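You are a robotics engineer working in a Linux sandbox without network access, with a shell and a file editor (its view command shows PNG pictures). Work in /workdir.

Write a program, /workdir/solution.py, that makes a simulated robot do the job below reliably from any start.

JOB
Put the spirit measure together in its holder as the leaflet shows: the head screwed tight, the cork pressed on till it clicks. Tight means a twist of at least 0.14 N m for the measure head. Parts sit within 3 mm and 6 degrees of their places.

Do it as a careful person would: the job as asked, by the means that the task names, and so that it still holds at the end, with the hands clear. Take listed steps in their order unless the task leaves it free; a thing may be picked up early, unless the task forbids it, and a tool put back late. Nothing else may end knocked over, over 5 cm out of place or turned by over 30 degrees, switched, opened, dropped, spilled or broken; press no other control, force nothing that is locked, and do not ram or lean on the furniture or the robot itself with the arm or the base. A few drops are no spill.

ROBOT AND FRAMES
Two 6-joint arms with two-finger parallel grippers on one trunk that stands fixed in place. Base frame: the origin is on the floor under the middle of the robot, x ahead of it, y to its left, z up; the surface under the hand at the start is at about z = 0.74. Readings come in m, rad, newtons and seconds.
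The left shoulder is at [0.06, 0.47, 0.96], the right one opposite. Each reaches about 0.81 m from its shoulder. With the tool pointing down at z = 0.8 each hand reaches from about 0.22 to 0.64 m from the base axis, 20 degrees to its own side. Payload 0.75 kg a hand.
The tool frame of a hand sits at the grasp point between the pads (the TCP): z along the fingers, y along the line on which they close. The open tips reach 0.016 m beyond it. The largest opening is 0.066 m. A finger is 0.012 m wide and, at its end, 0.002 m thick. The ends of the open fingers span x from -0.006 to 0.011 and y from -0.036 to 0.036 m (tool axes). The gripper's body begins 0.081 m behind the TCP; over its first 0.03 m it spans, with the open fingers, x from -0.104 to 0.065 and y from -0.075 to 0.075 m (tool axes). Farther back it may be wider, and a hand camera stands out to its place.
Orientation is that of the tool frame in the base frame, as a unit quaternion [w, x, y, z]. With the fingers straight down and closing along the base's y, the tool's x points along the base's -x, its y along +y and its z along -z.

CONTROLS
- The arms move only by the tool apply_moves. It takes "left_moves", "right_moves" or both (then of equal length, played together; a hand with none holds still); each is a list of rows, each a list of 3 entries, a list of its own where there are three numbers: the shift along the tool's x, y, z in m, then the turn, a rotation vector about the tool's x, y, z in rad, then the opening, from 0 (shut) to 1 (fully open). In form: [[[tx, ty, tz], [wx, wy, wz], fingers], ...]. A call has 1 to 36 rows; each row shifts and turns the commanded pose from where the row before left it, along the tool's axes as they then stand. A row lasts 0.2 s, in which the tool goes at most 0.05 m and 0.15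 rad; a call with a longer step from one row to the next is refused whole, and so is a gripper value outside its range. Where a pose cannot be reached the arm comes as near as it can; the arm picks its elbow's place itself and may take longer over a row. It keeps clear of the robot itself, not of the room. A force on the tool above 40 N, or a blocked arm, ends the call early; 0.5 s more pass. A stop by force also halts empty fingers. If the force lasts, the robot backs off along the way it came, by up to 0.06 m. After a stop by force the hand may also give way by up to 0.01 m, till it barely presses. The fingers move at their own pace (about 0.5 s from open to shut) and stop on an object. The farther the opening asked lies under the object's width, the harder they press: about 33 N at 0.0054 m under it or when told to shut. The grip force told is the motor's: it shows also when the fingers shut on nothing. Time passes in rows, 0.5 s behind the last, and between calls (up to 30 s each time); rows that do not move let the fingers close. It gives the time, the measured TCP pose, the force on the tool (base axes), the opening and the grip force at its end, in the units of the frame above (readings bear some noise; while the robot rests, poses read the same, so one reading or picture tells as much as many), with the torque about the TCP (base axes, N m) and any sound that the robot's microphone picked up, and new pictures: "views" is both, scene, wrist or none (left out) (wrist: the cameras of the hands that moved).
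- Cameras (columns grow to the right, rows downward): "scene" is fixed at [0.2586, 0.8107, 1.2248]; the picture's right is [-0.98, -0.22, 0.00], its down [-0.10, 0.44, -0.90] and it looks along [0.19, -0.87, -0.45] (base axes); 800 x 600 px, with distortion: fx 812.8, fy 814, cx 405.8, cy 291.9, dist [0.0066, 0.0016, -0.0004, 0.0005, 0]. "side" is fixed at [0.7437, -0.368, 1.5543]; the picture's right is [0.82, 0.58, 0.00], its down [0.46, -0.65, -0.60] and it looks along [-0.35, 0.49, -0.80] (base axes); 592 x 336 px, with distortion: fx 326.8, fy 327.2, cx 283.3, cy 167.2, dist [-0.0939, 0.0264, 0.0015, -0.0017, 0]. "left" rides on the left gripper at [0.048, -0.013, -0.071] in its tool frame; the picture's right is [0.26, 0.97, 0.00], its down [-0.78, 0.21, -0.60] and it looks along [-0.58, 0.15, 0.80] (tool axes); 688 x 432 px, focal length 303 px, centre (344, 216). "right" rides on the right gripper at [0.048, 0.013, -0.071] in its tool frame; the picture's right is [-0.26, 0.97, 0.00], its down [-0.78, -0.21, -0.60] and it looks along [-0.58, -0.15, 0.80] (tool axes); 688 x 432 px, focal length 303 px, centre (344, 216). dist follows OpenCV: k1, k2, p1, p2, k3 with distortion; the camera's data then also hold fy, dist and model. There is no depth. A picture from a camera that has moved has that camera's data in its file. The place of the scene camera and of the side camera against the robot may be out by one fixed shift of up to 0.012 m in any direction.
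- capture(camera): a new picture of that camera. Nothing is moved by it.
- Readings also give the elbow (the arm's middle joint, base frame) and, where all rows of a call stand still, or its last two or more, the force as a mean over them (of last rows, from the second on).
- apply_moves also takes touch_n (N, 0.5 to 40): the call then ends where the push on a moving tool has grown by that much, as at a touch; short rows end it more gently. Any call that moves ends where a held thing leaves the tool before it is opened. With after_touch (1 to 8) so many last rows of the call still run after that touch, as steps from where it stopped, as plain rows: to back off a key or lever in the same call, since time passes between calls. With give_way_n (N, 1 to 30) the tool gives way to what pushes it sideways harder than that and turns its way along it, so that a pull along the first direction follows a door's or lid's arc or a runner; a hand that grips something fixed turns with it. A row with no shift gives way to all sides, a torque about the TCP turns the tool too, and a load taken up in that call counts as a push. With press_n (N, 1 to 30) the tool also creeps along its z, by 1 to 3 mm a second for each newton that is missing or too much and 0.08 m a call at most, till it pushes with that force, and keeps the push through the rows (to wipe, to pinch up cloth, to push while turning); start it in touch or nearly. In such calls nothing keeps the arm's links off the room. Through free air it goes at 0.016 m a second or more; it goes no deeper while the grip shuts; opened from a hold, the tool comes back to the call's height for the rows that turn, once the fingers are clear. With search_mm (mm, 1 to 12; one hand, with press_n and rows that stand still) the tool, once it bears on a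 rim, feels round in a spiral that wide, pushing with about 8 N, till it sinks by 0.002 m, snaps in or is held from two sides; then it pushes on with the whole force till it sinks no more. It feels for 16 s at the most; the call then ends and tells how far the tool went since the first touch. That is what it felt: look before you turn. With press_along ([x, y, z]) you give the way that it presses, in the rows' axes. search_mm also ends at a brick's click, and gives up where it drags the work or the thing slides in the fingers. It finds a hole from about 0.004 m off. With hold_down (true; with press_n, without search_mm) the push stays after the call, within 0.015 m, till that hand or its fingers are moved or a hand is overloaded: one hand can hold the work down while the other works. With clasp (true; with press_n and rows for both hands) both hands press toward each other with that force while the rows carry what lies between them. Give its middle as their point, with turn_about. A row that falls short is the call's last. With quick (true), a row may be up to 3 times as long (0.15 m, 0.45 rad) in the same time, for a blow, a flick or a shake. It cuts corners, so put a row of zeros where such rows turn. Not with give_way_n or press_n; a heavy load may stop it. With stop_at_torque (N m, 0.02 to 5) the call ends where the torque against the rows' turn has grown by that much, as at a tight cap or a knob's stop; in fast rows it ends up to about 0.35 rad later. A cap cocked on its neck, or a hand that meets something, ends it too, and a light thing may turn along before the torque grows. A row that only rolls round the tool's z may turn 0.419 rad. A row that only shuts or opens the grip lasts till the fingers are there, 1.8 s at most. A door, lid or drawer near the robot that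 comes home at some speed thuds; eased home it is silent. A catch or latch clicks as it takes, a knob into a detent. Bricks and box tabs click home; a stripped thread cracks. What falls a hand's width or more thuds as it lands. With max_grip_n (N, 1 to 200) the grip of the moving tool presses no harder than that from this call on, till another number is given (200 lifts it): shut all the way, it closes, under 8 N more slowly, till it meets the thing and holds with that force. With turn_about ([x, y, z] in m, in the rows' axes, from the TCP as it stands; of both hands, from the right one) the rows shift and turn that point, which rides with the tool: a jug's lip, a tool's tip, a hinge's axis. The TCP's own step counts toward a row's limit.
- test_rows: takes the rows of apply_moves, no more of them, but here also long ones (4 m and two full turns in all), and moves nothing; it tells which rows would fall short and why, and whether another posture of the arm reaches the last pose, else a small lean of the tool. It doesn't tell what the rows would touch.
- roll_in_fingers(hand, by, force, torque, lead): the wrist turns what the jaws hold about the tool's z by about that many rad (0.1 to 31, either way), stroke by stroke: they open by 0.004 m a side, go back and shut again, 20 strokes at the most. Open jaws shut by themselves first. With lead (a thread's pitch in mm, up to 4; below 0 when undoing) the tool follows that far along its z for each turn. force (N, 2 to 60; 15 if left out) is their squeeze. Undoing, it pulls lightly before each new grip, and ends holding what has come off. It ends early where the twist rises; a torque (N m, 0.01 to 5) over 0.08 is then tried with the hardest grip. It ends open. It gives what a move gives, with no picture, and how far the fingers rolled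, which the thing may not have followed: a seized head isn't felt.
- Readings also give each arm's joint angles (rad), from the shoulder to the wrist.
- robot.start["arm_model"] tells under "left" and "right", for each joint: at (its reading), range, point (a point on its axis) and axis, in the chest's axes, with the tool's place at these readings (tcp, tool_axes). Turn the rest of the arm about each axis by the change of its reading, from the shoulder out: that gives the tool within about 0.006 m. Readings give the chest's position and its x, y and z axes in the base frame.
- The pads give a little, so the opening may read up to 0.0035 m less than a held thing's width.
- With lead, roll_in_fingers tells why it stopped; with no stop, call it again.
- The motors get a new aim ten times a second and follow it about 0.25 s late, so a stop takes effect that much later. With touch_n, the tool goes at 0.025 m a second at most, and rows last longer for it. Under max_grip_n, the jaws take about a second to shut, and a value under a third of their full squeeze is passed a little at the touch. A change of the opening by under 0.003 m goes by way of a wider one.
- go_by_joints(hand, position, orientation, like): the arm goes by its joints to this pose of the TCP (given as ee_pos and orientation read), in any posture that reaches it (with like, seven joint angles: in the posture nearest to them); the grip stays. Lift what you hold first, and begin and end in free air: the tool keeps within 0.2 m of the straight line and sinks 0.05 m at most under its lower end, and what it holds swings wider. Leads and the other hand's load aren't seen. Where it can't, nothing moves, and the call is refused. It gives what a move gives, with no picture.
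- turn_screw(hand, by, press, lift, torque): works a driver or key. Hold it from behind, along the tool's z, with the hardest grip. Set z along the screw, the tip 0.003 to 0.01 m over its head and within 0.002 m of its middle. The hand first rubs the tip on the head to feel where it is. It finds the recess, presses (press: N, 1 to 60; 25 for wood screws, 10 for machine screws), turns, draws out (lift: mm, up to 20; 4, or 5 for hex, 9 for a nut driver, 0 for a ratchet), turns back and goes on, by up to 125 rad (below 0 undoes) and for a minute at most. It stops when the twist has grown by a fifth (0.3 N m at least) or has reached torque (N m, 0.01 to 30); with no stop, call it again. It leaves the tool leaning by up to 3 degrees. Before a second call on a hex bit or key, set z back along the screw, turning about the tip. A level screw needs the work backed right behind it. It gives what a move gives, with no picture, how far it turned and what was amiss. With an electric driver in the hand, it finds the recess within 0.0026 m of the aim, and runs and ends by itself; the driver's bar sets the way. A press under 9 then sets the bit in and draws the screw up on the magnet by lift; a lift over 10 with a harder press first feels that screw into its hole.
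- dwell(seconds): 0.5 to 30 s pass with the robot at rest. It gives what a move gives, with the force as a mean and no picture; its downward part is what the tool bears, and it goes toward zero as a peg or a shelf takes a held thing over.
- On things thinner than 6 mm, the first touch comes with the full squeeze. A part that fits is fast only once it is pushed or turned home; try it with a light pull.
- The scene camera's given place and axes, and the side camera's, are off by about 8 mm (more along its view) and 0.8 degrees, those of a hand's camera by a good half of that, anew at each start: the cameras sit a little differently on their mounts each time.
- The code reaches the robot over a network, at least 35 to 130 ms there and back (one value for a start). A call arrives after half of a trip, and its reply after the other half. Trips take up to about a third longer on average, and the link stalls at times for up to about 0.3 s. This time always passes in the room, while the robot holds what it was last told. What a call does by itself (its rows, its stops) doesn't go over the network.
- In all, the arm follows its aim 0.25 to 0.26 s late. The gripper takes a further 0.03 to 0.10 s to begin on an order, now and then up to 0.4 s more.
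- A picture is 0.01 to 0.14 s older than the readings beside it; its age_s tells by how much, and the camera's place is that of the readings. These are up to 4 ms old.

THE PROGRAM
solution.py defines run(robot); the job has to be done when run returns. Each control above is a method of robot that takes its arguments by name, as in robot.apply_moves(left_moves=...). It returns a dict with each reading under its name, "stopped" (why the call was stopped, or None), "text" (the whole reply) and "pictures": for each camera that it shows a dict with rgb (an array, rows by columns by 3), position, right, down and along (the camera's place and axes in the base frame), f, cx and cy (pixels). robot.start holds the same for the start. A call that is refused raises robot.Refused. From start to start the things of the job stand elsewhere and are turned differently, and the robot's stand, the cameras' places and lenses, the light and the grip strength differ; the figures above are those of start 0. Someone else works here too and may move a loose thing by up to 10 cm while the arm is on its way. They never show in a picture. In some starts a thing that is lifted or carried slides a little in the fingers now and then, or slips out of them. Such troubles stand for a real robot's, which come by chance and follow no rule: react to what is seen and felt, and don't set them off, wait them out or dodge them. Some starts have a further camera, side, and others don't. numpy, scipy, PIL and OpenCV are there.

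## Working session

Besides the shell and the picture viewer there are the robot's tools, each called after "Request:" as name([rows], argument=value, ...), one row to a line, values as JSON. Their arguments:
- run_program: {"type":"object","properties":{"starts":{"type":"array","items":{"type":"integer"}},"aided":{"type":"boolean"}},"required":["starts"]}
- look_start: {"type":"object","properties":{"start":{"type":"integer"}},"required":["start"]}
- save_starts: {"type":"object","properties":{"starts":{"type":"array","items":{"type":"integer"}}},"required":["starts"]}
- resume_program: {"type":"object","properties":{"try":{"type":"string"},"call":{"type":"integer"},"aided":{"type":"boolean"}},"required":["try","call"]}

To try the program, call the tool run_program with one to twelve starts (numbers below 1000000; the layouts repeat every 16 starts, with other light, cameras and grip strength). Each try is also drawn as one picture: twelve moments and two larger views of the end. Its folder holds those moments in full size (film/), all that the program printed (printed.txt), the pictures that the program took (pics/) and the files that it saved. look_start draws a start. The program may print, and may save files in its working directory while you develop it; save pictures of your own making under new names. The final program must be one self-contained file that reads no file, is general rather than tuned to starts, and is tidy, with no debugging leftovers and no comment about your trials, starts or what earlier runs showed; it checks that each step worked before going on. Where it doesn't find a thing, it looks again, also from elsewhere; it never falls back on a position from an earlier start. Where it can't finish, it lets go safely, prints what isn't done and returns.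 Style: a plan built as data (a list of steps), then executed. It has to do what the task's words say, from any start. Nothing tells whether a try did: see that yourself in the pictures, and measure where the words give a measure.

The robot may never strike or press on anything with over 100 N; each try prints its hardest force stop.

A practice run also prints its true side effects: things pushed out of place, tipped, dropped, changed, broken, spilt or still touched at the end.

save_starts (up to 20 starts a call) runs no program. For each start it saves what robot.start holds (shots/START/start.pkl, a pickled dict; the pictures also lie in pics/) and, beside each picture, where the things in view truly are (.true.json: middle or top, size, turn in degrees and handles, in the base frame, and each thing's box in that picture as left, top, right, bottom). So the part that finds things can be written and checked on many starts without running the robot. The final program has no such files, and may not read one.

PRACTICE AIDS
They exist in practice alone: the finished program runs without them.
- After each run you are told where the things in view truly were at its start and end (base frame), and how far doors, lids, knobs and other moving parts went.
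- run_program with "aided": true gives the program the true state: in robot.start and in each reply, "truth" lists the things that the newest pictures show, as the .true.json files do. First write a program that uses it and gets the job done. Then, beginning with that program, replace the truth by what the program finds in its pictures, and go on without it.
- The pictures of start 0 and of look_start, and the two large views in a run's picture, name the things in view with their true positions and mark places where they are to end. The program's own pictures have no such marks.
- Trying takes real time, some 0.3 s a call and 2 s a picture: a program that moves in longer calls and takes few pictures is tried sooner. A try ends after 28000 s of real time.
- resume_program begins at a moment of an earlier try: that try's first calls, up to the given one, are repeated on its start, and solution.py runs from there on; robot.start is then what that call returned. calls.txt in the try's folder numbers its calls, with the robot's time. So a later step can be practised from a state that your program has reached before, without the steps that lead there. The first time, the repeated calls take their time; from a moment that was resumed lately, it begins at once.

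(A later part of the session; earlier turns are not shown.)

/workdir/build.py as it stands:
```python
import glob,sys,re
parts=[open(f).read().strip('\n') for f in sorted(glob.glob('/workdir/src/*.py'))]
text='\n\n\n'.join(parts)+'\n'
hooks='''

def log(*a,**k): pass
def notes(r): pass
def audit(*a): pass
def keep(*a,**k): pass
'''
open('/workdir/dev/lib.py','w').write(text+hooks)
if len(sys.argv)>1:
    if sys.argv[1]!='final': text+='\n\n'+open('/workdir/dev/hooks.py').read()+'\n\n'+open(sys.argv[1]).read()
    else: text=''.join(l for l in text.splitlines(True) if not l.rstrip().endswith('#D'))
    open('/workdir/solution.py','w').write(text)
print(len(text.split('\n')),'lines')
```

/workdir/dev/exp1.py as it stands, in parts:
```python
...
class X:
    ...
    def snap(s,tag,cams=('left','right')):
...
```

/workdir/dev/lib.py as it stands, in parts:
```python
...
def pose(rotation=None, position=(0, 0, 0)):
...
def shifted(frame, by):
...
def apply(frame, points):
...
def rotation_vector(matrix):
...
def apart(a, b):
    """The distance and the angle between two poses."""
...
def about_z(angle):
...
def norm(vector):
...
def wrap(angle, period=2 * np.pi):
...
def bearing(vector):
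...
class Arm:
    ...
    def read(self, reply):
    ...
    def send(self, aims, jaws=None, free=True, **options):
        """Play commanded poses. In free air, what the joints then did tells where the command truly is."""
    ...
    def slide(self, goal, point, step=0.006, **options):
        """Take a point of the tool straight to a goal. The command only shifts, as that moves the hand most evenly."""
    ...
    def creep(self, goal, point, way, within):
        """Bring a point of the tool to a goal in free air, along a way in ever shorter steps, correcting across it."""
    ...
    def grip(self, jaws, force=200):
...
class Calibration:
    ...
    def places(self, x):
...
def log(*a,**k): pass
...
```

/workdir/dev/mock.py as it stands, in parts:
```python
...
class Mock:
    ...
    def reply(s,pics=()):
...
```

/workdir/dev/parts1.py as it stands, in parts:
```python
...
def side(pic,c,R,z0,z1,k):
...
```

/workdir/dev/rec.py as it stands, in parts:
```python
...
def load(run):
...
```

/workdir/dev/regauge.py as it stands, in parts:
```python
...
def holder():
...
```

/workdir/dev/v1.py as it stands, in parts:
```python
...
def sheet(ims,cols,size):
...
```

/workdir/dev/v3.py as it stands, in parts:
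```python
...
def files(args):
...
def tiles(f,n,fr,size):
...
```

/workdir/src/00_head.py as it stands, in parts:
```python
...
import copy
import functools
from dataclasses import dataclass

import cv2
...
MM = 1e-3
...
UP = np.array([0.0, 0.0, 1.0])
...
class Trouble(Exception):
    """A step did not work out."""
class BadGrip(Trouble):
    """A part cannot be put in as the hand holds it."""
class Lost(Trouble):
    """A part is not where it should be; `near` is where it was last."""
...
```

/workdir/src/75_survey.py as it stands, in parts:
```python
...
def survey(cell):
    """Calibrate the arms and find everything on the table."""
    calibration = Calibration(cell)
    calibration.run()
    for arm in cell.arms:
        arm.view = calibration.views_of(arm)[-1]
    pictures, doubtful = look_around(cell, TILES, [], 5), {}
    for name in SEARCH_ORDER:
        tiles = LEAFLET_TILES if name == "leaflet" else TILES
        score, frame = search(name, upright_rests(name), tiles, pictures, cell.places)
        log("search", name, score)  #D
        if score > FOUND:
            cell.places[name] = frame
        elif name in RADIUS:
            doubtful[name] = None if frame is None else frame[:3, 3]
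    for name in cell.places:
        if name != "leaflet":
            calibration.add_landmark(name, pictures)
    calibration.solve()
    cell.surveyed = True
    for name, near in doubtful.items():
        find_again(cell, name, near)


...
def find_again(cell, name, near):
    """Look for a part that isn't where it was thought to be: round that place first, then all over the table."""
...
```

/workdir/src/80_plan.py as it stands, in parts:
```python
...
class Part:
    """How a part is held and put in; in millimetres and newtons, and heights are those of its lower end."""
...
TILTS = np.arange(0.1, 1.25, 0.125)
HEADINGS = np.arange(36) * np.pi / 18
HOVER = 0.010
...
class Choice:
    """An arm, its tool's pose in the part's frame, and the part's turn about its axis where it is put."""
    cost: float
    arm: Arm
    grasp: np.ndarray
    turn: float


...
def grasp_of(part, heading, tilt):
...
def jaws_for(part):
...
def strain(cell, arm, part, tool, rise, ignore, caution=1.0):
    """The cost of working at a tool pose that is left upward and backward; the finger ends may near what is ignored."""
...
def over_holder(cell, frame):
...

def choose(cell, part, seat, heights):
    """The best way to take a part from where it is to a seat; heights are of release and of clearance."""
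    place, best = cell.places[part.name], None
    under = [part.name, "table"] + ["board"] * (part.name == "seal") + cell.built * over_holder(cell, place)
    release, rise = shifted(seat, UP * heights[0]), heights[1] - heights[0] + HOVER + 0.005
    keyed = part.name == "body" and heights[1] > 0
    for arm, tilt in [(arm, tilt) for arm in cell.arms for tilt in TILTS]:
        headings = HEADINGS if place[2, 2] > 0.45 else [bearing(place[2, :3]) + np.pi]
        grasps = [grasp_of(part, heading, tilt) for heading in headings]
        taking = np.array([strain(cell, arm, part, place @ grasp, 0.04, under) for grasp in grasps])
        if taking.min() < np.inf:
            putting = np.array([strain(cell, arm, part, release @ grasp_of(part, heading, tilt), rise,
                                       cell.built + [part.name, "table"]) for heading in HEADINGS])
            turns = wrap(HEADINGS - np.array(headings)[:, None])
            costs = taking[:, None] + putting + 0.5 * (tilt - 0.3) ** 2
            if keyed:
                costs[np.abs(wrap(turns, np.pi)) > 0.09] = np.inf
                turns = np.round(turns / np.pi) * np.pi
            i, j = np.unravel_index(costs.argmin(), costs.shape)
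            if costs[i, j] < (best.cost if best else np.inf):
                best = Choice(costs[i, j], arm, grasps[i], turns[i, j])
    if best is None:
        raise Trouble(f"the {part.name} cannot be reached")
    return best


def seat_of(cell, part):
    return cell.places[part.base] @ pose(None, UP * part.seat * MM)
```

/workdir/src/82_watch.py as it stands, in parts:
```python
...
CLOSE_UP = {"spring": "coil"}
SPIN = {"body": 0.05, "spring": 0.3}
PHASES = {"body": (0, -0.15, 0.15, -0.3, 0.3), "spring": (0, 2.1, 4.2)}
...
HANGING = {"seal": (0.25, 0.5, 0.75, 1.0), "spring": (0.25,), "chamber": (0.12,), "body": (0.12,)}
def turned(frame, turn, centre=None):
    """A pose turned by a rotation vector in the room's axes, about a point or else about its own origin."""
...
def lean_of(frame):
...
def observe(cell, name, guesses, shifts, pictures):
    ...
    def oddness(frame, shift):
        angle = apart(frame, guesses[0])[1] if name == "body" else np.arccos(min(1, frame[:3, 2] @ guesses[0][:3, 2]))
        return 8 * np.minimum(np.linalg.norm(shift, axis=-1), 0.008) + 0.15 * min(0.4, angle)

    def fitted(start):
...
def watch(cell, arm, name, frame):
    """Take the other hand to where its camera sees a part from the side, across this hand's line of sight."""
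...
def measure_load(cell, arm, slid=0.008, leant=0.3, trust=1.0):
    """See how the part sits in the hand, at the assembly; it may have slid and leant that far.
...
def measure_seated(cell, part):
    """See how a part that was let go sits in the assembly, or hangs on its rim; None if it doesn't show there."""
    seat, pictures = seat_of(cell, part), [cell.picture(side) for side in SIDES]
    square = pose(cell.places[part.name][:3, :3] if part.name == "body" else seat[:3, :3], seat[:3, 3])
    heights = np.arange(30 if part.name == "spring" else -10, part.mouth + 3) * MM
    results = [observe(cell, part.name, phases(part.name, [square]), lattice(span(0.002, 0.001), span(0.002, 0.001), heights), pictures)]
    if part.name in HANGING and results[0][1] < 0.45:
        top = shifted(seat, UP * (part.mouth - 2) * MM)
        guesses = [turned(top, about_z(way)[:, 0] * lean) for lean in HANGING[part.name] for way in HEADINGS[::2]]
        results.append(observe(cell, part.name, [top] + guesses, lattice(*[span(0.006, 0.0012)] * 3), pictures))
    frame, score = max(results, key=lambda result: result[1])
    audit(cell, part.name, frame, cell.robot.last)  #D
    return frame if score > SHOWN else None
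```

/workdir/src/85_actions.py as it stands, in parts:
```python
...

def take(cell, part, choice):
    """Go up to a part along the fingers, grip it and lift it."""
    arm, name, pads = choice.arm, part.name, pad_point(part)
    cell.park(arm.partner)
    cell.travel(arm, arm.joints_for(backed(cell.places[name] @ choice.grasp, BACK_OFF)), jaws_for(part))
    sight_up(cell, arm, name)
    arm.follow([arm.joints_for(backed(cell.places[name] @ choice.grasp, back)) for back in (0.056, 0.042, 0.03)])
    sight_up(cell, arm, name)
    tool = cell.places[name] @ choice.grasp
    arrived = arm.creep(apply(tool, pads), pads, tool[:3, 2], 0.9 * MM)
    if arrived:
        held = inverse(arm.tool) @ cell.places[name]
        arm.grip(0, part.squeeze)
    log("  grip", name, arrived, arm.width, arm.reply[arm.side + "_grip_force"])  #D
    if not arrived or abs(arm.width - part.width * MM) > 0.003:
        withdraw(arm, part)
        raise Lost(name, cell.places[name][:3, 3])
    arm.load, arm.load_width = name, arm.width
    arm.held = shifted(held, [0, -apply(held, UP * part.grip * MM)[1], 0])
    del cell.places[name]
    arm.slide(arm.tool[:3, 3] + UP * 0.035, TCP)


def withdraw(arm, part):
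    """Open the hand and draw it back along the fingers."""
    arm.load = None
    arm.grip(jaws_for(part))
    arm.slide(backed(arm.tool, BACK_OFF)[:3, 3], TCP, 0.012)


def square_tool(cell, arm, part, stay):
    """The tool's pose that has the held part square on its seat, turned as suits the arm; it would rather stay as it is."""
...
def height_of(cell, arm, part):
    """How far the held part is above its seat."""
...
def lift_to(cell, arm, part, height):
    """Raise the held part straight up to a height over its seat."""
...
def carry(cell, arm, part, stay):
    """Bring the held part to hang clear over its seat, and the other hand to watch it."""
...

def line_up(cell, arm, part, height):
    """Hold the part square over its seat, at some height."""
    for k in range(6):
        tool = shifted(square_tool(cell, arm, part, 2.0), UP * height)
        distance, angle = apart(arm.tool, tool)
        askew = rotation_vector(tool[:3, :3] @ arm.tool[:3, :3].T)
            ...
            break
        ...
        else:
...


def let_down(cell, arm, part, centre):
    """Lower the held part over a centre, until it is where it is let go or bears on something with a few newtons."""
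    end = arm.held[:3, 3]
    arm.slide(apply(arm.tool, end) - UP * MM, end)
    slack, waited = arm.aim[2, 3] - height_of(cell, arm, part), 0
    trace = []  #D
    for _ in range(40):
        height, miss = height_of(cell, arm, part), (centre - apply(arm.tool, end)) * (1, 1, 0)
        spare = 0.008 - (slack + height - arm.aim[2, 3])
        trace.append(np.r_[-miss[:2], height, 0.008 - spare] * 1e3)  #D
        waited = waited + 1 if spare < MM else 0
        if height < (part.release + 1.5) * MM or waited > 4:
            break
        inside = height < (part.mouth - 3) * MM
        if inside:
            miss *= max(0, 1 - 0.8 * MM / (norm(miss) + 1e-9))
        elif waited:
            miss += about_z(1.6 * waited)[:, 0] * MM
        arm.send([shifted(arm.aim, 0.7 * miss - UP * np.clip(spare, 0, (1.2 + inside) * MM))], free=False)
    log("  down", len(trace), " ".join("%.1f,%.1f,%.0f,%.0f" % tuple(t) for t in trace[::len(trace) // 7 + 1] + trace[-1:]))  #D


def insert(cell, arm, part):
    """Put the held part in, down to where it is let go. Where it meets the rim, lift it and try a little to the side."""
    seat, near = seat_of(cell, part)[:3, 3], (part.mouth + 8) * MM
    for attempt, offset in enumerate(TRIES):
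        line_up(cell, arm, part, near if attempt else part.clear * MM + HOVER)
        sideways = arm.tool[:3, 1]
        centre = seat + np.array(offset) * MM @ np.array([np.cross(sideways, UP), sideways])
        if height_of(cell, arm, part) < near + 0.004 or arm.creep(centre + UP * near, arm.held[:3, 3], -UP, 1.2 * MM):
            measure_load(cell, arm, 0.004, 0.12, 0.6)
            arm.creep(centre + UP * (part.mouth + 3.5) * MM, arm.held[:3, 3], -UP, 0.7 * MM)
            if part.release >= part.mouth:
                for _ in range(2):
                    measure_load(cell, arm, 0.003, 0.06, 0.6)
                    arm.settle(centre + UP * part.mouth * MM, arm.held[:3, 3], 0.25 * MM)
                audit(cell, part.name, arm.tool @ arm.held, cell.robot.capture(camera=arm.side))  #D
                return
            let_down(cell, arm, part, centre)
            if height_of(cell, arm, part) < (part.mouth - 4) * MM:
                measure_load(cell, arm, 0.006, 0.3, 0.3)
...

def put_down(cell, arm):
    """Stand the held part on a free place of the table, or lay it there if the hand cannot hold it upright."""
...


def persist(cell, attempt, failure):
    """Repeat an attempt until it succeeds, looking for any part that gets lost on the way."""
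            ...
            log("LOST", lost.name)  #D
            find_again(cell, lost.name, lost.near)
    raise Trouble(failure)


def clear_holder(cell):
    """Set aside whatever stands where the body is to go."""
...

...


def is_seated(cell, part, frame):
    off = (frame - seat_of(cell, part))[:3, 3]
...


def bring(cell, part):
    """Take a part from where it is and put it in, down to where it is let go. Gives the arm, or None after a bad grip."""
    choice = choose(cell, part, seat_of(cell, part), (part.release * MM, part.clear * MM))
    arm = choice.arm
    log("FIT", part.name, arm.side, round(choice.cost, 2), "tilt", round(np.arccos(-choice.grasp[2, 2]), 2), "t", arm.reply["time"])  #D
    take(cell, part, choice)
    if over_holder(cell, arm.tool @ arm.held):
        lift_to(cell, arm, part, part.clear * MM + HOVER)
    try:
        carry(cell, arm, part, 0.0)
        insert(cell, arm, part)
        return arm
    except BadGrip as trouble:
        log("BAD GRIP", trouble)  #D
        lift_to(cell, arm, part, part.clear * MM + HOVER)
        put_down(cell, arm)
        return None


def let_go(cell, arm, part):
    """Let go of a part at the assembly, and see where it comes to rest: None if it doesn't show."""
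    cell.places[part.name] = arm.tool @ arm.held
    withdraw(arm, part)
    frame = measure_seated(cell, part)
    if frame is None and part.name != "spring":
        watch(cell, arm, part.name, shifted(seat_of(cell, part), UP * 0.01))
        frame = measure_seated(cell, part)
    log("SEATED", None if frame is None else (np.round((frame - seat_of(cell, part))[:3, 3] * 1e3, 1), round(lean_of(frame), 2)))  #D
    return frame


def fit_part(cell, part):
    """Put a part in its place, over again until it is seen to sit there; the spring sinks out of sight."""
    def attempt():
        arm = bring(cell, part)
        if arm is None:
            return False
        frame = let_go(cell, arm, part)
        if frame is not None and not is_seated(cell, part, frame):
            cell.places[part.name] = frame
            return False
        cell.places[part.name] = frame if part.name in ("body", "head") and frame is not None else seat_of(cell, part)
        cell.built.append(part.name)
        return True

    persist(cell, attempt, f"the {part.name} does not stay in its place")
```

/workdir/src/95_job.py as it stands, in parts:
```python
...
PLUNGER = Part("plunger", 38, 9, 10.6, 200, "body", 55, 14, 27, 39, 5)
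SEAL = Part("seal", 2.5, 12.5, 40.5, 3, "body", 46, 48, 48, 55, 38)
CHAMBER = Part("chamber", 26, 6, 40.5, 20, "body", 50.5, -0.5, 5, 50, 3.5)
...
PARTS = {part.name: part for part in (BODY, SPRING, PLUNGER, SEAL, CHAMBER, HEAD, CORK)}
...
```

```bash
cd /workdir; python - <<'E'
def sub(f,a,b):
    s=open(f).read(); assert s.count(a)==1,(f,a); open(f,'w').write(s.replace(a,b))
def between(f,a,b,new):
    s=open(f).read(); i=s.index(a); j=s.index(b,i) if b else len(s); open(f,'w').write(s[:i]+new+s[j:])
# ---- plan
f='src/80_plan.py'
between(f,'def choose(','def seat_of(','''def best_choice(cell, part, seat, caution):
    """The best way to take a part from where it is to a seat, or without one just to lift it; None if there is no way."""
    place, best = cell.places[part.name], None
    under = [part.name, "table"] + ["board"] * (part.name == "seal") + cell.built * over_holder(cell, place)
    release = shifted(place, UP * 0.02) if seat is None else shifted(seat, UP * part.release * MM)
    rise = 0.0 if seat is None else (part.clear - part.release) * MM + HOVER + 0.005
    for arm, tilt in [(arm, tilt) for arm in cell.arms for tilt in TILTS]:
        headings = HEADINGS if place[2, 2] > 0.45 else [bearing(place[2, :3]) + np.pi]
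        grasps = [grasp_of(part, heading, tilt) for heading in headings]
        taking = np.array([strain(cell, arm, part, place @ grasp, 0.04, under, caution) for grasp in grasps])
        if taking.min() < np.inf:
            putting = np.array([strain(cell, arm, part, release @ grasp_of(part, heading, tilt), rise,
                                       cell.built + [part.name, "table"], caution) for heading in HEADINGS])
            costs = taking[:, None] + putting + 0.5 * (tilt - 0.3) ** 2
            if part.name == "body" and seat is not None:
                costs[np.abs(wrap(HEADINGS - np.array(headings)[:, None], np.pi)) > 0.09] = np.inf
            if costs.min() < (best.cost if best else np.inf):
                best = Choice(costs.min(), arm, grasps[costs.min(1).argmin()])
    return best


def choose(cell, part, seat):
    """The best choice there is, if need be with less room to spare."""
    for caution in (1.0, 0.6, 0.3):
        choice = best_choice(cell, part, seat, caution)
        if choice:
            return choice
    return None


def hemmed_in(cell, part):
    """Whether a part stands in the holder's way, or will be hard to get at once the parts before it are in."""
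    if norm((cell.places[part.name] - cell.places["holder"])[:2, 3]) > 0.12:
        return False
    later = copy.copy(cell)
    later.places, later.built = dict(cell.places), list(cell.built)
    for earlier in itertools.takewhile(lambda other: other is not part, PARTS.values()):
        later.places[earlier.name] = seat_of(later, earlier)
        later.built.append(earlier.name)
    return over_holder(cell, cell.places[part.name]) or not best_choice(later, part, seat_of(later, part), 1.0)


''')
sub(f,'''    """An arm, its tool's pose in the part's frame, and the part's turn about its axis where it is put."""''','''    """An arm, and its tool's pose in the part's frame."""''')
sub(f,'''    turn: float
''','')
sub('src/00_head.py','import functools\n','import functools\nimport itertools\n')
# ---- watch
f='src/82_watch.py'
sub(f,'SPIN = {"body": 0.05, "spring": 0.3}','SPIN = {"spring": 0.3}')
sub(f,'''        angle = apart(frame, guesses[0])[1] if name == "body" else np.arccos(min(1, frame[:3, 2] @ guesses[0][:3, 2]))
        return 8 * np.minimum(np.linalg.norm(shift, axis=-1), 0.008) + 0.15 * min(0.4, angle)
''','''        lean = np.arccos(min(1, frame[:3, 2] @ guesses[0][:3, 2]))
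        spin = abs(rotation_vector(guesses[0][:3, :3].T @ frame[:3, :3])[2]) * (name == "body")
        return 8 * np.minimum(np.linalg.norm(shift, axis=-1), 0.008) + 0.15 * min(0.4, lean) + 0.4 * spin
''')
sub(f,'''    if part.name in HANGING and results[0][1] < 0.45:''','''    if part.name in HANGING and (results[0][1] < 0.45 or part.name == "seal"):''')
# ---- actions
f='src/85_actions.py'
between(f,'TRIES =','def take(','''# Where to try after meeting a rim: millimetres along and across the fingers, and the turn in radians.
TRIES = [(0, 0, 0), (0, 0, 0), (1, 0, 0.04), (-1, 0, -0.04), (0, 0.7, -0.04), (0, -0.7, 0.04), (0, 0, 0)]


''')
sub(f,'''    arm.load = None
    arm.grip(jaws_for(part))
''','''    arm.release(jaws_for(part))
''')
between(f,'def line_up(','        distance, angle','''def line_up(cell, arm, part, height, turn):
    """Hold the part square over its seat, at some height and with a slight turn."""
    for k in range(6):
        tool = turned(square_tool(cell, arm, part, 2.0), UP * turn, seat_of(cell, part)[:3, 3])
        tool = shifted(tool, UP * height)
''')
between(f,'def let_down(','def put_down(','''def let_down(cell, arm, part, centre):
    """Lower the held part over a centre, until it is where it is let go or bears on something with a few newtons."""
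    end, before, waited = arm.held[:3, 3], np.inf, 0
    arm.slide(apply(arm.tool, end) - UP * MM, end)
    slack = arm.aim[2, 3] - height_of(cell, arm, part)
    trace = []  #D
    for _ in range(60):
        height, miss = height_of(cell, arm, part), (centre - apply(arm.tool, end)) * (1, 1, 0)
        above, inside = height > (part.mouth + 1.5) * MM, height < (part.mouth - 3) * MM
        if above and height < before - 0.3 * MM:
            before, slack = height, arm.aim[2, 3] - height
        spare = (0.013 if above else 0.008) - (slack + height - arm.aim[2, 3])
        trace.append(np.r_[-miss[:2], height, slack + height - arm.aim[2, 3]] * 1e3)  #D
        waited = waited + 1 if spare < MM else 0
        if height < (part.release + 1.5) * MM or waited > 4:
            break
        step = 2.2 if inside else 1.2 if norm(miss) < 0.7 * MM else 0.5
        if inside:
            miss *= max(0, 1 - 0.8 * MM / (norm(miss) + 1e-9))
        elif waited:
            miss += about_z(1.6 * waited)[:, 0] * MM
        arm.send([shifted(arm.aim, 0.7 * miss - UP * np.clip(spare, 0, step * MM))], free=False)
    log("  down", len(trace), " ".join("%.1f,%.1f,%.0f,%.0f" % tuple(t) for t in trace[::len(trace) // 7 + 1] + trace[-1:]))  #D


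def is_in(cell, arm, part):
    """Whether the held part is seen to have gone past the rim, and not to have given way in the fingers."""
    depth, lean = (8, 0.3) if part.name == "seal" else (3, 0.15)
    if height_of(cell, arm, part) > (part.mouth - depth - 1) * MM:
        return False
    shown = measure_load(cell, arm, 0.006, 0.3, 0.3) or part.name == "spring"
    return shown and height_of(cell, arm, part) < (part.mouth - depth) * MM and lean_of(arm.tool @ arm.held) < lean


def insert(cell, arm, part):
    """Put the held part in, down to where it is let go. Where it meets the rim, lift it and try a little to the side."""
    seat, near, blocked = seat_of(cell, part)[:3, 3], (part.mouth + 9) * MM, 0
    for attempt, (along, across, turn) in enumerate(TRIES):
        height = near if attempt and not blocked else part.clear * MM + HOVER
        line_up(cell, arm, part, height, turn * (part.name == "body"))
        centre = seat + (along * np.cross(arm.tool[:3, 1], UP) + across * arm.tool[:3, 1]) * MM
        if height_of(cell, arm, part) < near + 0.004 or arm.creep(centre + UP * near, arm.held[:3, 3], -UP, 1.2 * MM):
            measure_load(cell, arm, 0.004, 0.12, 0.6)
            arm.creep(centre + UP * (part.mouth + 5) * MM, arm.held[:3, 3], -UP, 0.7 * MM)
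            let_down(cell, arm, part, centre)
            done = is_in(cell, arm, part)
            log("  in", done, np.round((arm.tool @ arm.held - seat_of(cell, part))[:3, 3] * 1e3, 1), "axis", (arm.tool @ arm.held)[:2, 2].round(2), "t", arm.reply["time"])  #D
            if done:
                return
        else:
            blocked += 1
        lift_to(cell, arm, part, max(near, height_of(cell, arm, part) + 0.005))
        measure_load(cell, arm, trust=0.6)
        if blocked > 1:
            break
    raise BadGrip(f"the {part.name} does not go in")


''')
between(f,'def clear_holder(','def is_seated(','''def set_aside(cell, part):
    """Move a part to a free place."""
    choice = choose(cell, part, None)
    if not choice:
        raise Trouble(f"the {part.name} cannot be reached")
    take(cell, part, choice)
    put_down(cell, choice.arm)


def clear_holder(cell):
    """Set aside whatever stands too near the holder."""
    def attempt():
        for part in PARTS.values():
            if part.name != "body" and hemmed_in(cell, part):
                set_aside(cell, part)
        return True

    persist(cell, attempt, "the holder cannot be cleared")


''')
between(f,'def bring(','def let_go(','''def bring(cell, part):
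    """Take a part from where it is and put it in, down to where it is let go. Gives the arm, or None if it isn't there yet."""
    choice = choose(cell, part, seat_of(cell, part))
    if not choice:
        set_aside(cell, part)
        return None
    arm = choice.arm
    log("FIT", part.name, arm.side, round(choice.cost, 2), "tilt", round(np.arccos(-choice.grasp[2, 2]), 2), "t", arm.reply["time"])  #D
    take(cell, part, choice)
    try:
        if over_holder(cell, arm.tool @ arm.held):
            lift_to(cell, arm, part, part.clear * MM + HOVER)
        carry(cell, arm, part, 0.0)
        insert(cell, arm, part)
    except BadGrip as trouble:
        log("BAD GRIP", trouble)  #D
        lift_to(cell, arm, part, part.clear * MM + HOVER)
        put_down(cell, arm)
        return None
    except Lost:
        log("SLIPPED")  #D
        if not over_holder(cell, arm.tool @ arm.held):
            raise
    return arm


''')
between(f,'def let_go(',None,'''def let_go(cell, arm, part):
    """Let go of a part at the assembly, and see where it comes to rest. True if it sits in its place."""
    seat, cell.places[part.name] = seat_of(cell, part), arm.tool @ arm.held
    sunk = part.name == "spring" and height_of(cell, arm, part) < (part.mouth - 2) * MM
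    withdraw(arm, part)
    frame = measure_seated(cell, part)
    if frame is None and not sunk:
        watch(cell, arm, part.name, shifted(seat, UP * 0.01))
        frame = measure_seated(cell, part)
    log("SEATED", None if frame is None else (np.round((frame - seat)[:3, 3] * 1e3, 1), round(lean_of(frame), 2)))  #D
    if frame is None and not sunk:
        raise Lost(part.name, seat[:3, 3])
    if frame is not None and not is_seated(cell, part, frame):
        cell.places[part.name] = frame
        return False
    flipped = (seat[:3, 0] @ cell.places[part.name][:3, 0]) < 0
    cell.places[part.name] = seat @ pose(about_z(np.pi * flipped))
    return True


def fit_part(cell, part):
    """Put a part in its place, over again until it is seen to sit there; the spring sinks out of sight."""
    def attempt():
        arm = bring(cell, part)
        return arm is not None and let_go(cell, arm, part)

    persist(cell, attempt, f"the {part.name} does not stay in its place")
    cell.built.append(part.name)
''')
sub('src/95_job.py','SEAL = Part("seal", 2.5, 12.5, 40.5, 3, "body", 46, 48, 48, 55, 38)','SEAL = Part("seal", 2.5, 12.5, 40.5, 3, "body", 46, 30, 48, 55, 38)')
E
grep -h "SEATED" -B0 runs/022_*/log.txt runs/021_*/log.txt | paste -sd' ' | fold -w 220 | head -40
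```

```text
SEATED (array([ 0.9, -2.2, -1.2]), 0.04) -- SEATED None -- SEATED (array([ 1.3,  0.1, -1.3]), 0.04) -- SEATED (array([ 0.8,  1.9, 43.3]), 0.64) -- SEATED (array([-0.3,  0.8,  0.7]), 0.03) -- SEATED (array([ 0. , -0.5,  0
.7]), 0.01) -- SEATED (array([ 0.5, -0.9,  0.7]), 0.02) -- SEATED (array([-0.1,  0.1,  0.8]), 0.01) -- SEATED (array([ 0.3, -0.4, -0.6]), 0.0) -- SEATED None -- SEATED (array([-0.3,  0.2, -0.7]), 0.0) -- SEATED (array([ 
0.8, -0.1,  0. ]), 0.01) -- SEATED (array([-0.5,  0.8,  0.2]), 0.01) -- SEATED (array([0.5, 0.1, 0. ]), 0.0) -- SEATED (array([ 0.1,  0.1, -0.6]), 0.01) -- SEATED (array([ 0.5, -0.2, -0.2]), 0.01) -- SEATED None -- SEATE
D (array([ 0.9,  0.4, -1.9]), 0.02) -- SEATED (array([ 0.6, -0.7, 43.1]), 0.43) -- SEATED (array([-0.7, -0.2,  0.2]), 0.01) -- SEATED (array([-1.1,  0. ,  0.5]), 0.01) -- SEATED (array([ 0.6, -0.5, -0.5]), 0.0) -- SEATED
 (array([-0. ,  0. , -0.5]), 0.0) -- SEATED (array([ 0.2,  0.1, -0.7]), 0.02) -- SEATED None -- SEATED (array([-0.4,  0.4,  0.2]), 0.02) -- SEATED (array([ 0.7,  0.3, 43.2]), 0.5) -- SEATED (array([ 0.2,  0.4, 43.5]), 0.
53) -- SEATED (array([ 0.2,  0.4, 43.8]), 0.58) -- SEATED (array([ 0.5,  0.7, 43.1]), 0.55) -- SEATED (array([ 0.2,  0.4, 44. ]), 0.56) -- SEATED (array([ 0.3,  0.3, -0. ]), 0.01) -- SEATED None -- SEATED (array([-0.8, -
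0.7, -0.3]), 0.01) -- SEATED (array([ 0. ,  0.1, -2.5]), 0.01) -- SEATED (array([ 1.1,  2.2, -1. ]), 0.01) -- SEATED None -- SEATED (array([-0.1,  1.7, -1. ]), 0.01) -- SEATED (array([ 0.7,  0.1, 42.9]), 0.54) -- SEATED 
(array([-0.3, -1.4, 43.3]), 0.51) -- SEATED (array([-0.4,  0.1,  0.4]), 0.01) -- SEATED (array([-0.6, -1. ,  0.6]), 0.01) -- SEATED (array([-0.7, -0.4,  0.3]), 0.0) -- SEATED (array([-0.3, -0.5,  0.9]), 0.01) -- SEATED (
array([0.1, 0.7, 0. ]), 0.02) -- SEATED None -- SEATED (array([ 0.2, -1.1, -0.9]), 0.03) -- SEATED (array([-0.1,  0.2, 42.5]), 0.5) -- SEATED (array([-0.2, -1.6, 44.3]), 0.55) -- SEATED (array([-0.8,  0.4, 42.8]), 0.49) 
-- SEATED (array([-0.3,  0.1, 42.9]), 0.46) -- SEATED (array([-0.5,  0.3,  0.2]), 0.02) -- SEATED (array([0.6, 0.9, 0.6]), 0.01) -- SEATED (array([ 1.2,  0.6, -0.1]), 0.01) -- SEATED (array([ 0.1,  0.2, -0.5]), 0.01) -- 
SEATED (array([ 0.1, -0.3, -1. ]), 0.01) -- SEATED None -- SEATED (array([ 0.1,  1.4, -0.9]), 0.01) -- SEATED (array([ 0.7, -0.1, -0. ]), 0.01) -- SEATED (array([-0.3,  1. ,  0.4]), 0.01) -- SEATED (array([ 0.2, -0. , -0
.2]), 0.01) -- SEATED (array([0.3, 0.3, 1.1]), 0.01) -- SEATED [-0.2  0.4 -0.6] -- SEATED None -- SEATED [-0.2 -0.5 -1. ] -- SEATED [ 0.1  0.1 -1.3] -- SEATED [-0.  -0.5 -1.7] -- SEATED None -- SEATED [ 0.  -1.3  0.2] --
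 SEATED None -- SEATED [-0.3 -0.7 -0.9] -- SEATED None -- SEATED [-0.3 -0.7  0.2] -- SEATED None -- SEATED [ 0.  -0.7 -0.3] -- SEATED [-1.2  1.2  1.7]
```

```bash
cd /workdir; python - <<'E'
def sub(f,a,b):
    s=open(f).read(); assert s.count(a)==1,(f,a); open(f,'w').write(s.replace(a,b))
def between(f,a,b,new):
    s=open(f).read(); i=s.index(a); j=s.index(b,i) if b else len(s); open(f,'w').write(s[:i]+new+s[j:])
f='src/85_actions.py'
between(f,'def let_go(','def fit_part(','''def let_go(cell, arm, part):
    """Let go of a part at the assembly, and see where it comes to rest. True if it sits in its place."""
    seat, cell.places[part.name] = seat_of(cell, part), arm.tool @ arm.held
    flipped = seat[:3, 0] @ cell.places[part.name][:3, 0] < 0
    sunk = part.name == "spring" and height_of(cell, arm, part) < (part.mouth - 2) * MM
    withdraw(arm, part)
    frame = measure_seated(cell, part)
    for _ in range(2):
        if frame is None and not sunk:
            watch(cell, arm, part.name, shifted(seat, UP * 0.01))
            frame = measure_seated(cell, part)
    log("SEATED", None if frame is None else (np.round((frame - seat)[:3, 3] * 1e3, 1), round(lean_of(frame), 2)))  #D
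    if frame is not None and not is_seated(cell, part, frame):
        cell.places[part.name] = frame
        return False
    if frame is None and part.name != "spring":
        raise Lost(part.name, seat[:3, 3])
    if frame is None and not sunk and find_again(cell, part.name, seat[:3, 3]):
        return False
    cell.places[part.name] = seat @ pose(about_z(np.pi * flipped))
    return True


''')
sub(f,'''            find_again(cell, lost.name, lost.near)
''','''            recover(cell, lost.name, lost.near)
''')
f='src/75_survey.py'
sub(f,'''        find_again(cell, name, near)
''','''        recover(cell, name, near)
''')
sub(f,'''            cell.places[name] = frame
            return
    raise Trouble(f"the {name} is not to be seen")''','''            cell.places[name] = frame
            return True
    return False


def recover(cell, name, near):
    if not find_again(cell, name, near):
        raise Trouble(f"the {name} is not to be seen")''')
E
grep -nE "seal|SEATED" runs/022_start39/log.txt | cut -c1-200 | tail -n 22; ls runs/022_start39/keep | grep seal | paste -sd' '; cat dev/v3.py
```

```text
95:   TRUE seal [0.48, 0.081, 0.852] -121.0 1 err [ 4.4 -3.5 -0.3] body err [ 4.1 -2.8 -0. ] 0
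97:  anchors 0/4 10/13 208/278 81/123 | seal 0.69 94/125 26/32 moved [-0.1  0.3  0.9] axis [0.1  0.17] size [1.1 1.4]
98:   TRUE seal [0.48, 0.079, 0.826] -124.0 11 err [ 4.1 -2.5 -0. ] body err [ 4.1 -1.8 -0. ] 0
100:  anchors 0/0 6/14 106/151 91/133 | seal 0.68 114/169 44/55 moved [ 0.7 -0.2 -2.7] axis [0.03 0.07] size [-2.6 -0.7]
101:   TRUE seal [0.479, 0.078, 0.853] -125.0 5 err [ 5.1 -2.7 -0.8] body err [ 4.1 -1.8 -0. ] 0
102:  anchors 0/0 7/14 89/123 102/138 | seal 0.7 120/181 45/51 moved [ 0.6 -0.2 -0. ] axis [-0.    0.01] size [-3.2 -0.4]
103:   TRUE seal [0.481, 0.08, 0.857] -125.0 1 err [ 4.9 -3.8 -0.9] body err [ 4.1 -1.8 -0. ] 0
105:  anchors 0/0 6/14 83/127 99/138 | seal 0.73 125/164 40/48 moved [-0.1  0.8  0.2] axis [-0.01  0.02] size [1.9 0.9]
106:   TRUE seal [0.481, 0.079, 0.856] -125.0 1 err [ 4.5 -2.5 -0.2] body err [ 4.1 -1.8 -0. ] 0
108:  anchors 0/0 4/13 115/253 77/125 | seal 0.69 89/119 40/52 moved [ 0.5 -0.9  2.8] axis [0.08 0.23] size [ 0.3 -2.2]
109:   TRUE seal [0.477, 0.08, 0.83] -126.0 13 err [ 5.9 -3.2  0.4] body err [ 5.1 -2.8 -0. ] 1
111:  anchors 0/0 13/17 119/167 95/131 | seal 0.61 90/159 47/62 moved [-1.6  0.9 -1.5] axis [0.08 0.19] size [2.  0.8]
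112:   TRUE seal [0.471, 0.08, 0.854] -125.0 12 err [ 4.  -2.8 -0.9] body err [ 4.1 -1.8 -0. ] 0
114:  anchors 0/0 19/24 56/73 68/114 | seal 0.7 125/169 46/60 moved [ 1.   1.8 -3.2] axis [0.02 0.01] size [1. 1.]
115:   TRUE seal [0.479, 0.084, 0.865] -164.0 1 err [ 3.6 -2.4 -0.6] body err [ 4.1 -1.8 -0. ] 0
117:  anchors 0/0 18/21 81/109 68/99 | seal 0.73 108/144 48/57 moved [0.4 0.3 0.3] axis [0.   0.01] size [1.3 1.5]
118:   TRUE seal [0.481, 0.079, 0.852] -165.0 0 err [ 4.2 -2.4 -0.2] body err [ 4.1 -1.8 -0. ] 0
120:  anchors 0/0 10/11 186/291 45/82 | seal 0.12 24/120 2/40 moved [ 0.2  0.9 -0.1] axis [ 0.02 -0.  ] size [-0.3  0.2]
121:   TRUE seal [0.479, 0.079, 0.84] -168.0 36 err [  3.6  -1.3 -13.5] body err [ 4.1 -2.8 -0. ] 0
123:  anchors 12/16 0/0 60/113 130/192 | seal 0.47 15/25 0/0 moved [ 0.   0.1 -2.5] axis [-0.01  0.  ] size [0.8 0. ]
124:   TRUE seal [0.479, 0.079, 0.84] -168.0 36 err [  5.1  -1.7 -46. ] body err [ 4.1 -2.8 -0. ] 0
125:SEATED (array([ 0. ,  0.1, -2.5]), 0.01)
027_sight_up_seal.pkl 028_sight_up_seal.pkl 029_observe_seal.pkl 030_observe_seal.pkl 031_observe_seal.pkl 032_observe_seal.pkl 033_observe_seal.pkl 034_observe_seal.pkl 035_observe_seal.pkl 036_observe_seal.pkl 037_observe_seal.pkl 038_observe_seal.pkl 039_observe_seal.pkl 040_observe_seal.pkl 041_observe_seal.pkl 042_observe_seal.pkl 043_observe_seal.pkl 044_observe_seal.pkl
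"""rerun observe on kept states and draw the fitted outlines: v3.py size run:start:num ..."""
from v1 import *
import lib
np.set_printoptions(precision=2,suppress=True,linewidth=200)
def files(args):
    for a in args:
        r,s,ns=a.split(':')
        for n in ns.split(','): yield glob.glob(f'../runs/{int(r):03d}_start{s}*/keep/{int(n):03d}_*')[0]
O={}
lib.keep=lambda tag,cell,**k: O.__setitem__(tag,k.get('sights'))
def tiles(f,n,fr,size):
    S=O['overlay']; A=O['anchors']; m=len(A)//2; ims=[]
    for k in (0,1):
        ss=[S[k]]+A[k::2]; p=ss[0].picture
        ctr=p.pixels(apply(inverse(p.pose),middle(n,fr)-UP*.008)); half=max(.03,HEIGHT[n]*.75,RADIUS[n]*1.6)*p.focal[0]/norm(p.pose[:3,3]-fr[:3,3]); z=size/2/half
        M=np.array([[z,0,size/2-z*ctr[0]],[0,z,size/2-z*ctr[1]]]); im=cv2.warpAffine((255*(p.image/255)**.65).astype(np.uint8),M,(size,size),flags=cv2.INTER_CUBIC)
        for j,s in enumerate(ss):
            for u in s.trace(3).pixels@M[:,:2].T+M[:,2]: cv2.circle(im,(int(u[0]*16),int(u[1]*16)),9,[(0,255,0),(255,0,255),(255,255,0),(0,255,255)][j%4],-1,cv2.LINE_AA,4)
        cv2.putText(im,f.split('/')[2][9:]+' '+f.split('/')[-1][:3],(2,12),0,.42,(255,255,255)); ims.append(im)
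    return ims
if __name__=='__main__':
  size=int(sys.argv[1]); ims=[]
  lib.log=lambda *a,**k: print(*a,**k)
  for f in files(sys.argv[2:]):
    D=snap.load(f); c=D['cell']; n=D['name']; print(f.split('/')[2][9:],f.split('/')[-1][:3],end='')
    fr,sc=observe(c,n,D['guesses'],D['shifts'],D['pictures']); ims+=tiles(f,n,fr,size)
  sheet(ims,1500//size//2*2,size)
```

```bash
cd /workdir; python build.py; cd dev; cat > s2.py <<'E'
from v3 import *
lib.log=lambda *a,**k: print(*a,**k)
ims=[]
for f in files(sys.argv[1:]):
    D=snap.load(f); c=D['cell']; P=D['pictures']; it=iter(P); c.picture=lambda side:next(it)
    class R: last=None
    c.robot=R; t=time.time(); fr=measure_seated(c,PARTS[D['name']]); print('->',None if fr is None else ((fr-seat_of(c,PARTS[D['name']]))[:3,3]*1e3,lean_of(fr)),round(time.time()-t,1))
    if fr is not None: ims+=tiles(f,D['name'],fr,300)
sheet(ims,4,300)
E
for s in 32 34 35 40 42 44; do echo -n "22:$s:$(ls ../runs/022_start$s/keep | grep observe_seal | tail -n1 | cut -c1-3) "; done > /tmp/l; python s2.py 22:39:44 $(cat /tmp/l) | cut -c1-170
```

```text
1952 lines
  anchors 12/16 0/0 60/113 131/192 | seal 0.47 15/25 0/0 moved [ 0.   0.1 -2.5] axis [-0.01  0.  ] size [0.8 0. ]
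  anchors 13/14 0/0 51/89 122/181 | seal 0.83 58/65 104/113 moved [-0.4 -0.1 -2.2] axis [-0.51 -0.29] size [ 1.1 -0.1]
-> (array([-0.37, -0.06, 43.75]), 0.6275338343606415) 1.4
  anchors 42/53 0/0 103/180 48/97 | seal 0.56 35/53 7/9 moved [-0.3  0.9  0.7] axis [0.01 0.03] size [0.7 0.1]
  anchors 42/53 0/0 85/145 35/71 | seal 0.19 17/125 23/81 moved [-0.9 -0.4 -2.2] axis [0.04 0.02] size [0.6 1. ]
-> (array([-0.31,  0.86,  0.67]), 0.028774797053598145) 1.5
  anchors 0/7 134/153 94/142 134/218 | seal 0.62 9/13 55/75 moved [1.9 0.3 0.6] axis [-0.01  0.03] size [ 0.6 -1.2]
  anchors 1/7 135/153 81/120 100/170 | seal 0.18 20/72 14/129 moved [-0.9 -1.7 -1.6] axis [ 0.   -0.02] size [0.3 0.9]
-> (array([1.89, 0.28, 0.61]), 0.029069893576580415) 1.5
  anchors 48/60 0/0 120/162 76/122 | seal 0.58 35/50 16/23 moved [-0.6 -0.2  0.2] axis [-0.   -0.01] size [-0.  -0.1]
  anchors 47/60 0/0 91/128 65/98 | seal 0.16 14/132 18/76 moved [1.2 2.  2.1] axis [-0.03  0.03] size [-0.6  0.2]
-> (array([-0.61, -0.2 ,  0.17]), 0.009542669493870929) 1.5
  anchors 22/36 0/0 92/152 60/116 | seal 0.55 34/50 13/22 moved [ 0.   0.5 -0.2] axis [-0.02 -0.02] size [-0.5 -0.7]
  anchors 22/36 0/0 72/112 49/98 | seal 0.13 14/116 10/63 moved [-0.7  1.8 -1.9] axis [ 0.03 -0.02] size [1.1 0.3]
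-> (array([ 0.02,  0.49, -0.17]), 0.02942137203717594) 1.5
  anchors 31/42 0/0 101/155 93/130 | seal 0.59 31/44 16/22 moved [-0.6  0.2  0.2] axis [-0.02  0.01] size [ 1.  -0.3]
  anchors 31/43 0/0 82/127 84/108 | seal 0.16 19/115 12/71 moved [ 0.4 -1.9 -1.6] axis [-0.04  0.02] size [-0.6  0.1]
-> (array([-0.62,  0.2 ,  0.22]), 0.020327228424773972) 1.5
  anchors 0/0 159/189 46/91 143/243 | seal 0.56 9/16 34/47 moved [ 0.7 -0.1 -0. ] axis [ 0.   -0.01] size [-0.2  1.1]
  anchors 0/0 159/189 31/67 128/208 | seal 0.14 12/72 15/114 moved [ 0.8 -0.3 -3.9] axis [ 0.01 -0.01] size [0.3 0.8]
-> (array([ 0.72, -0.05, -0.01]), 0.010305629816110641) 1.5
```

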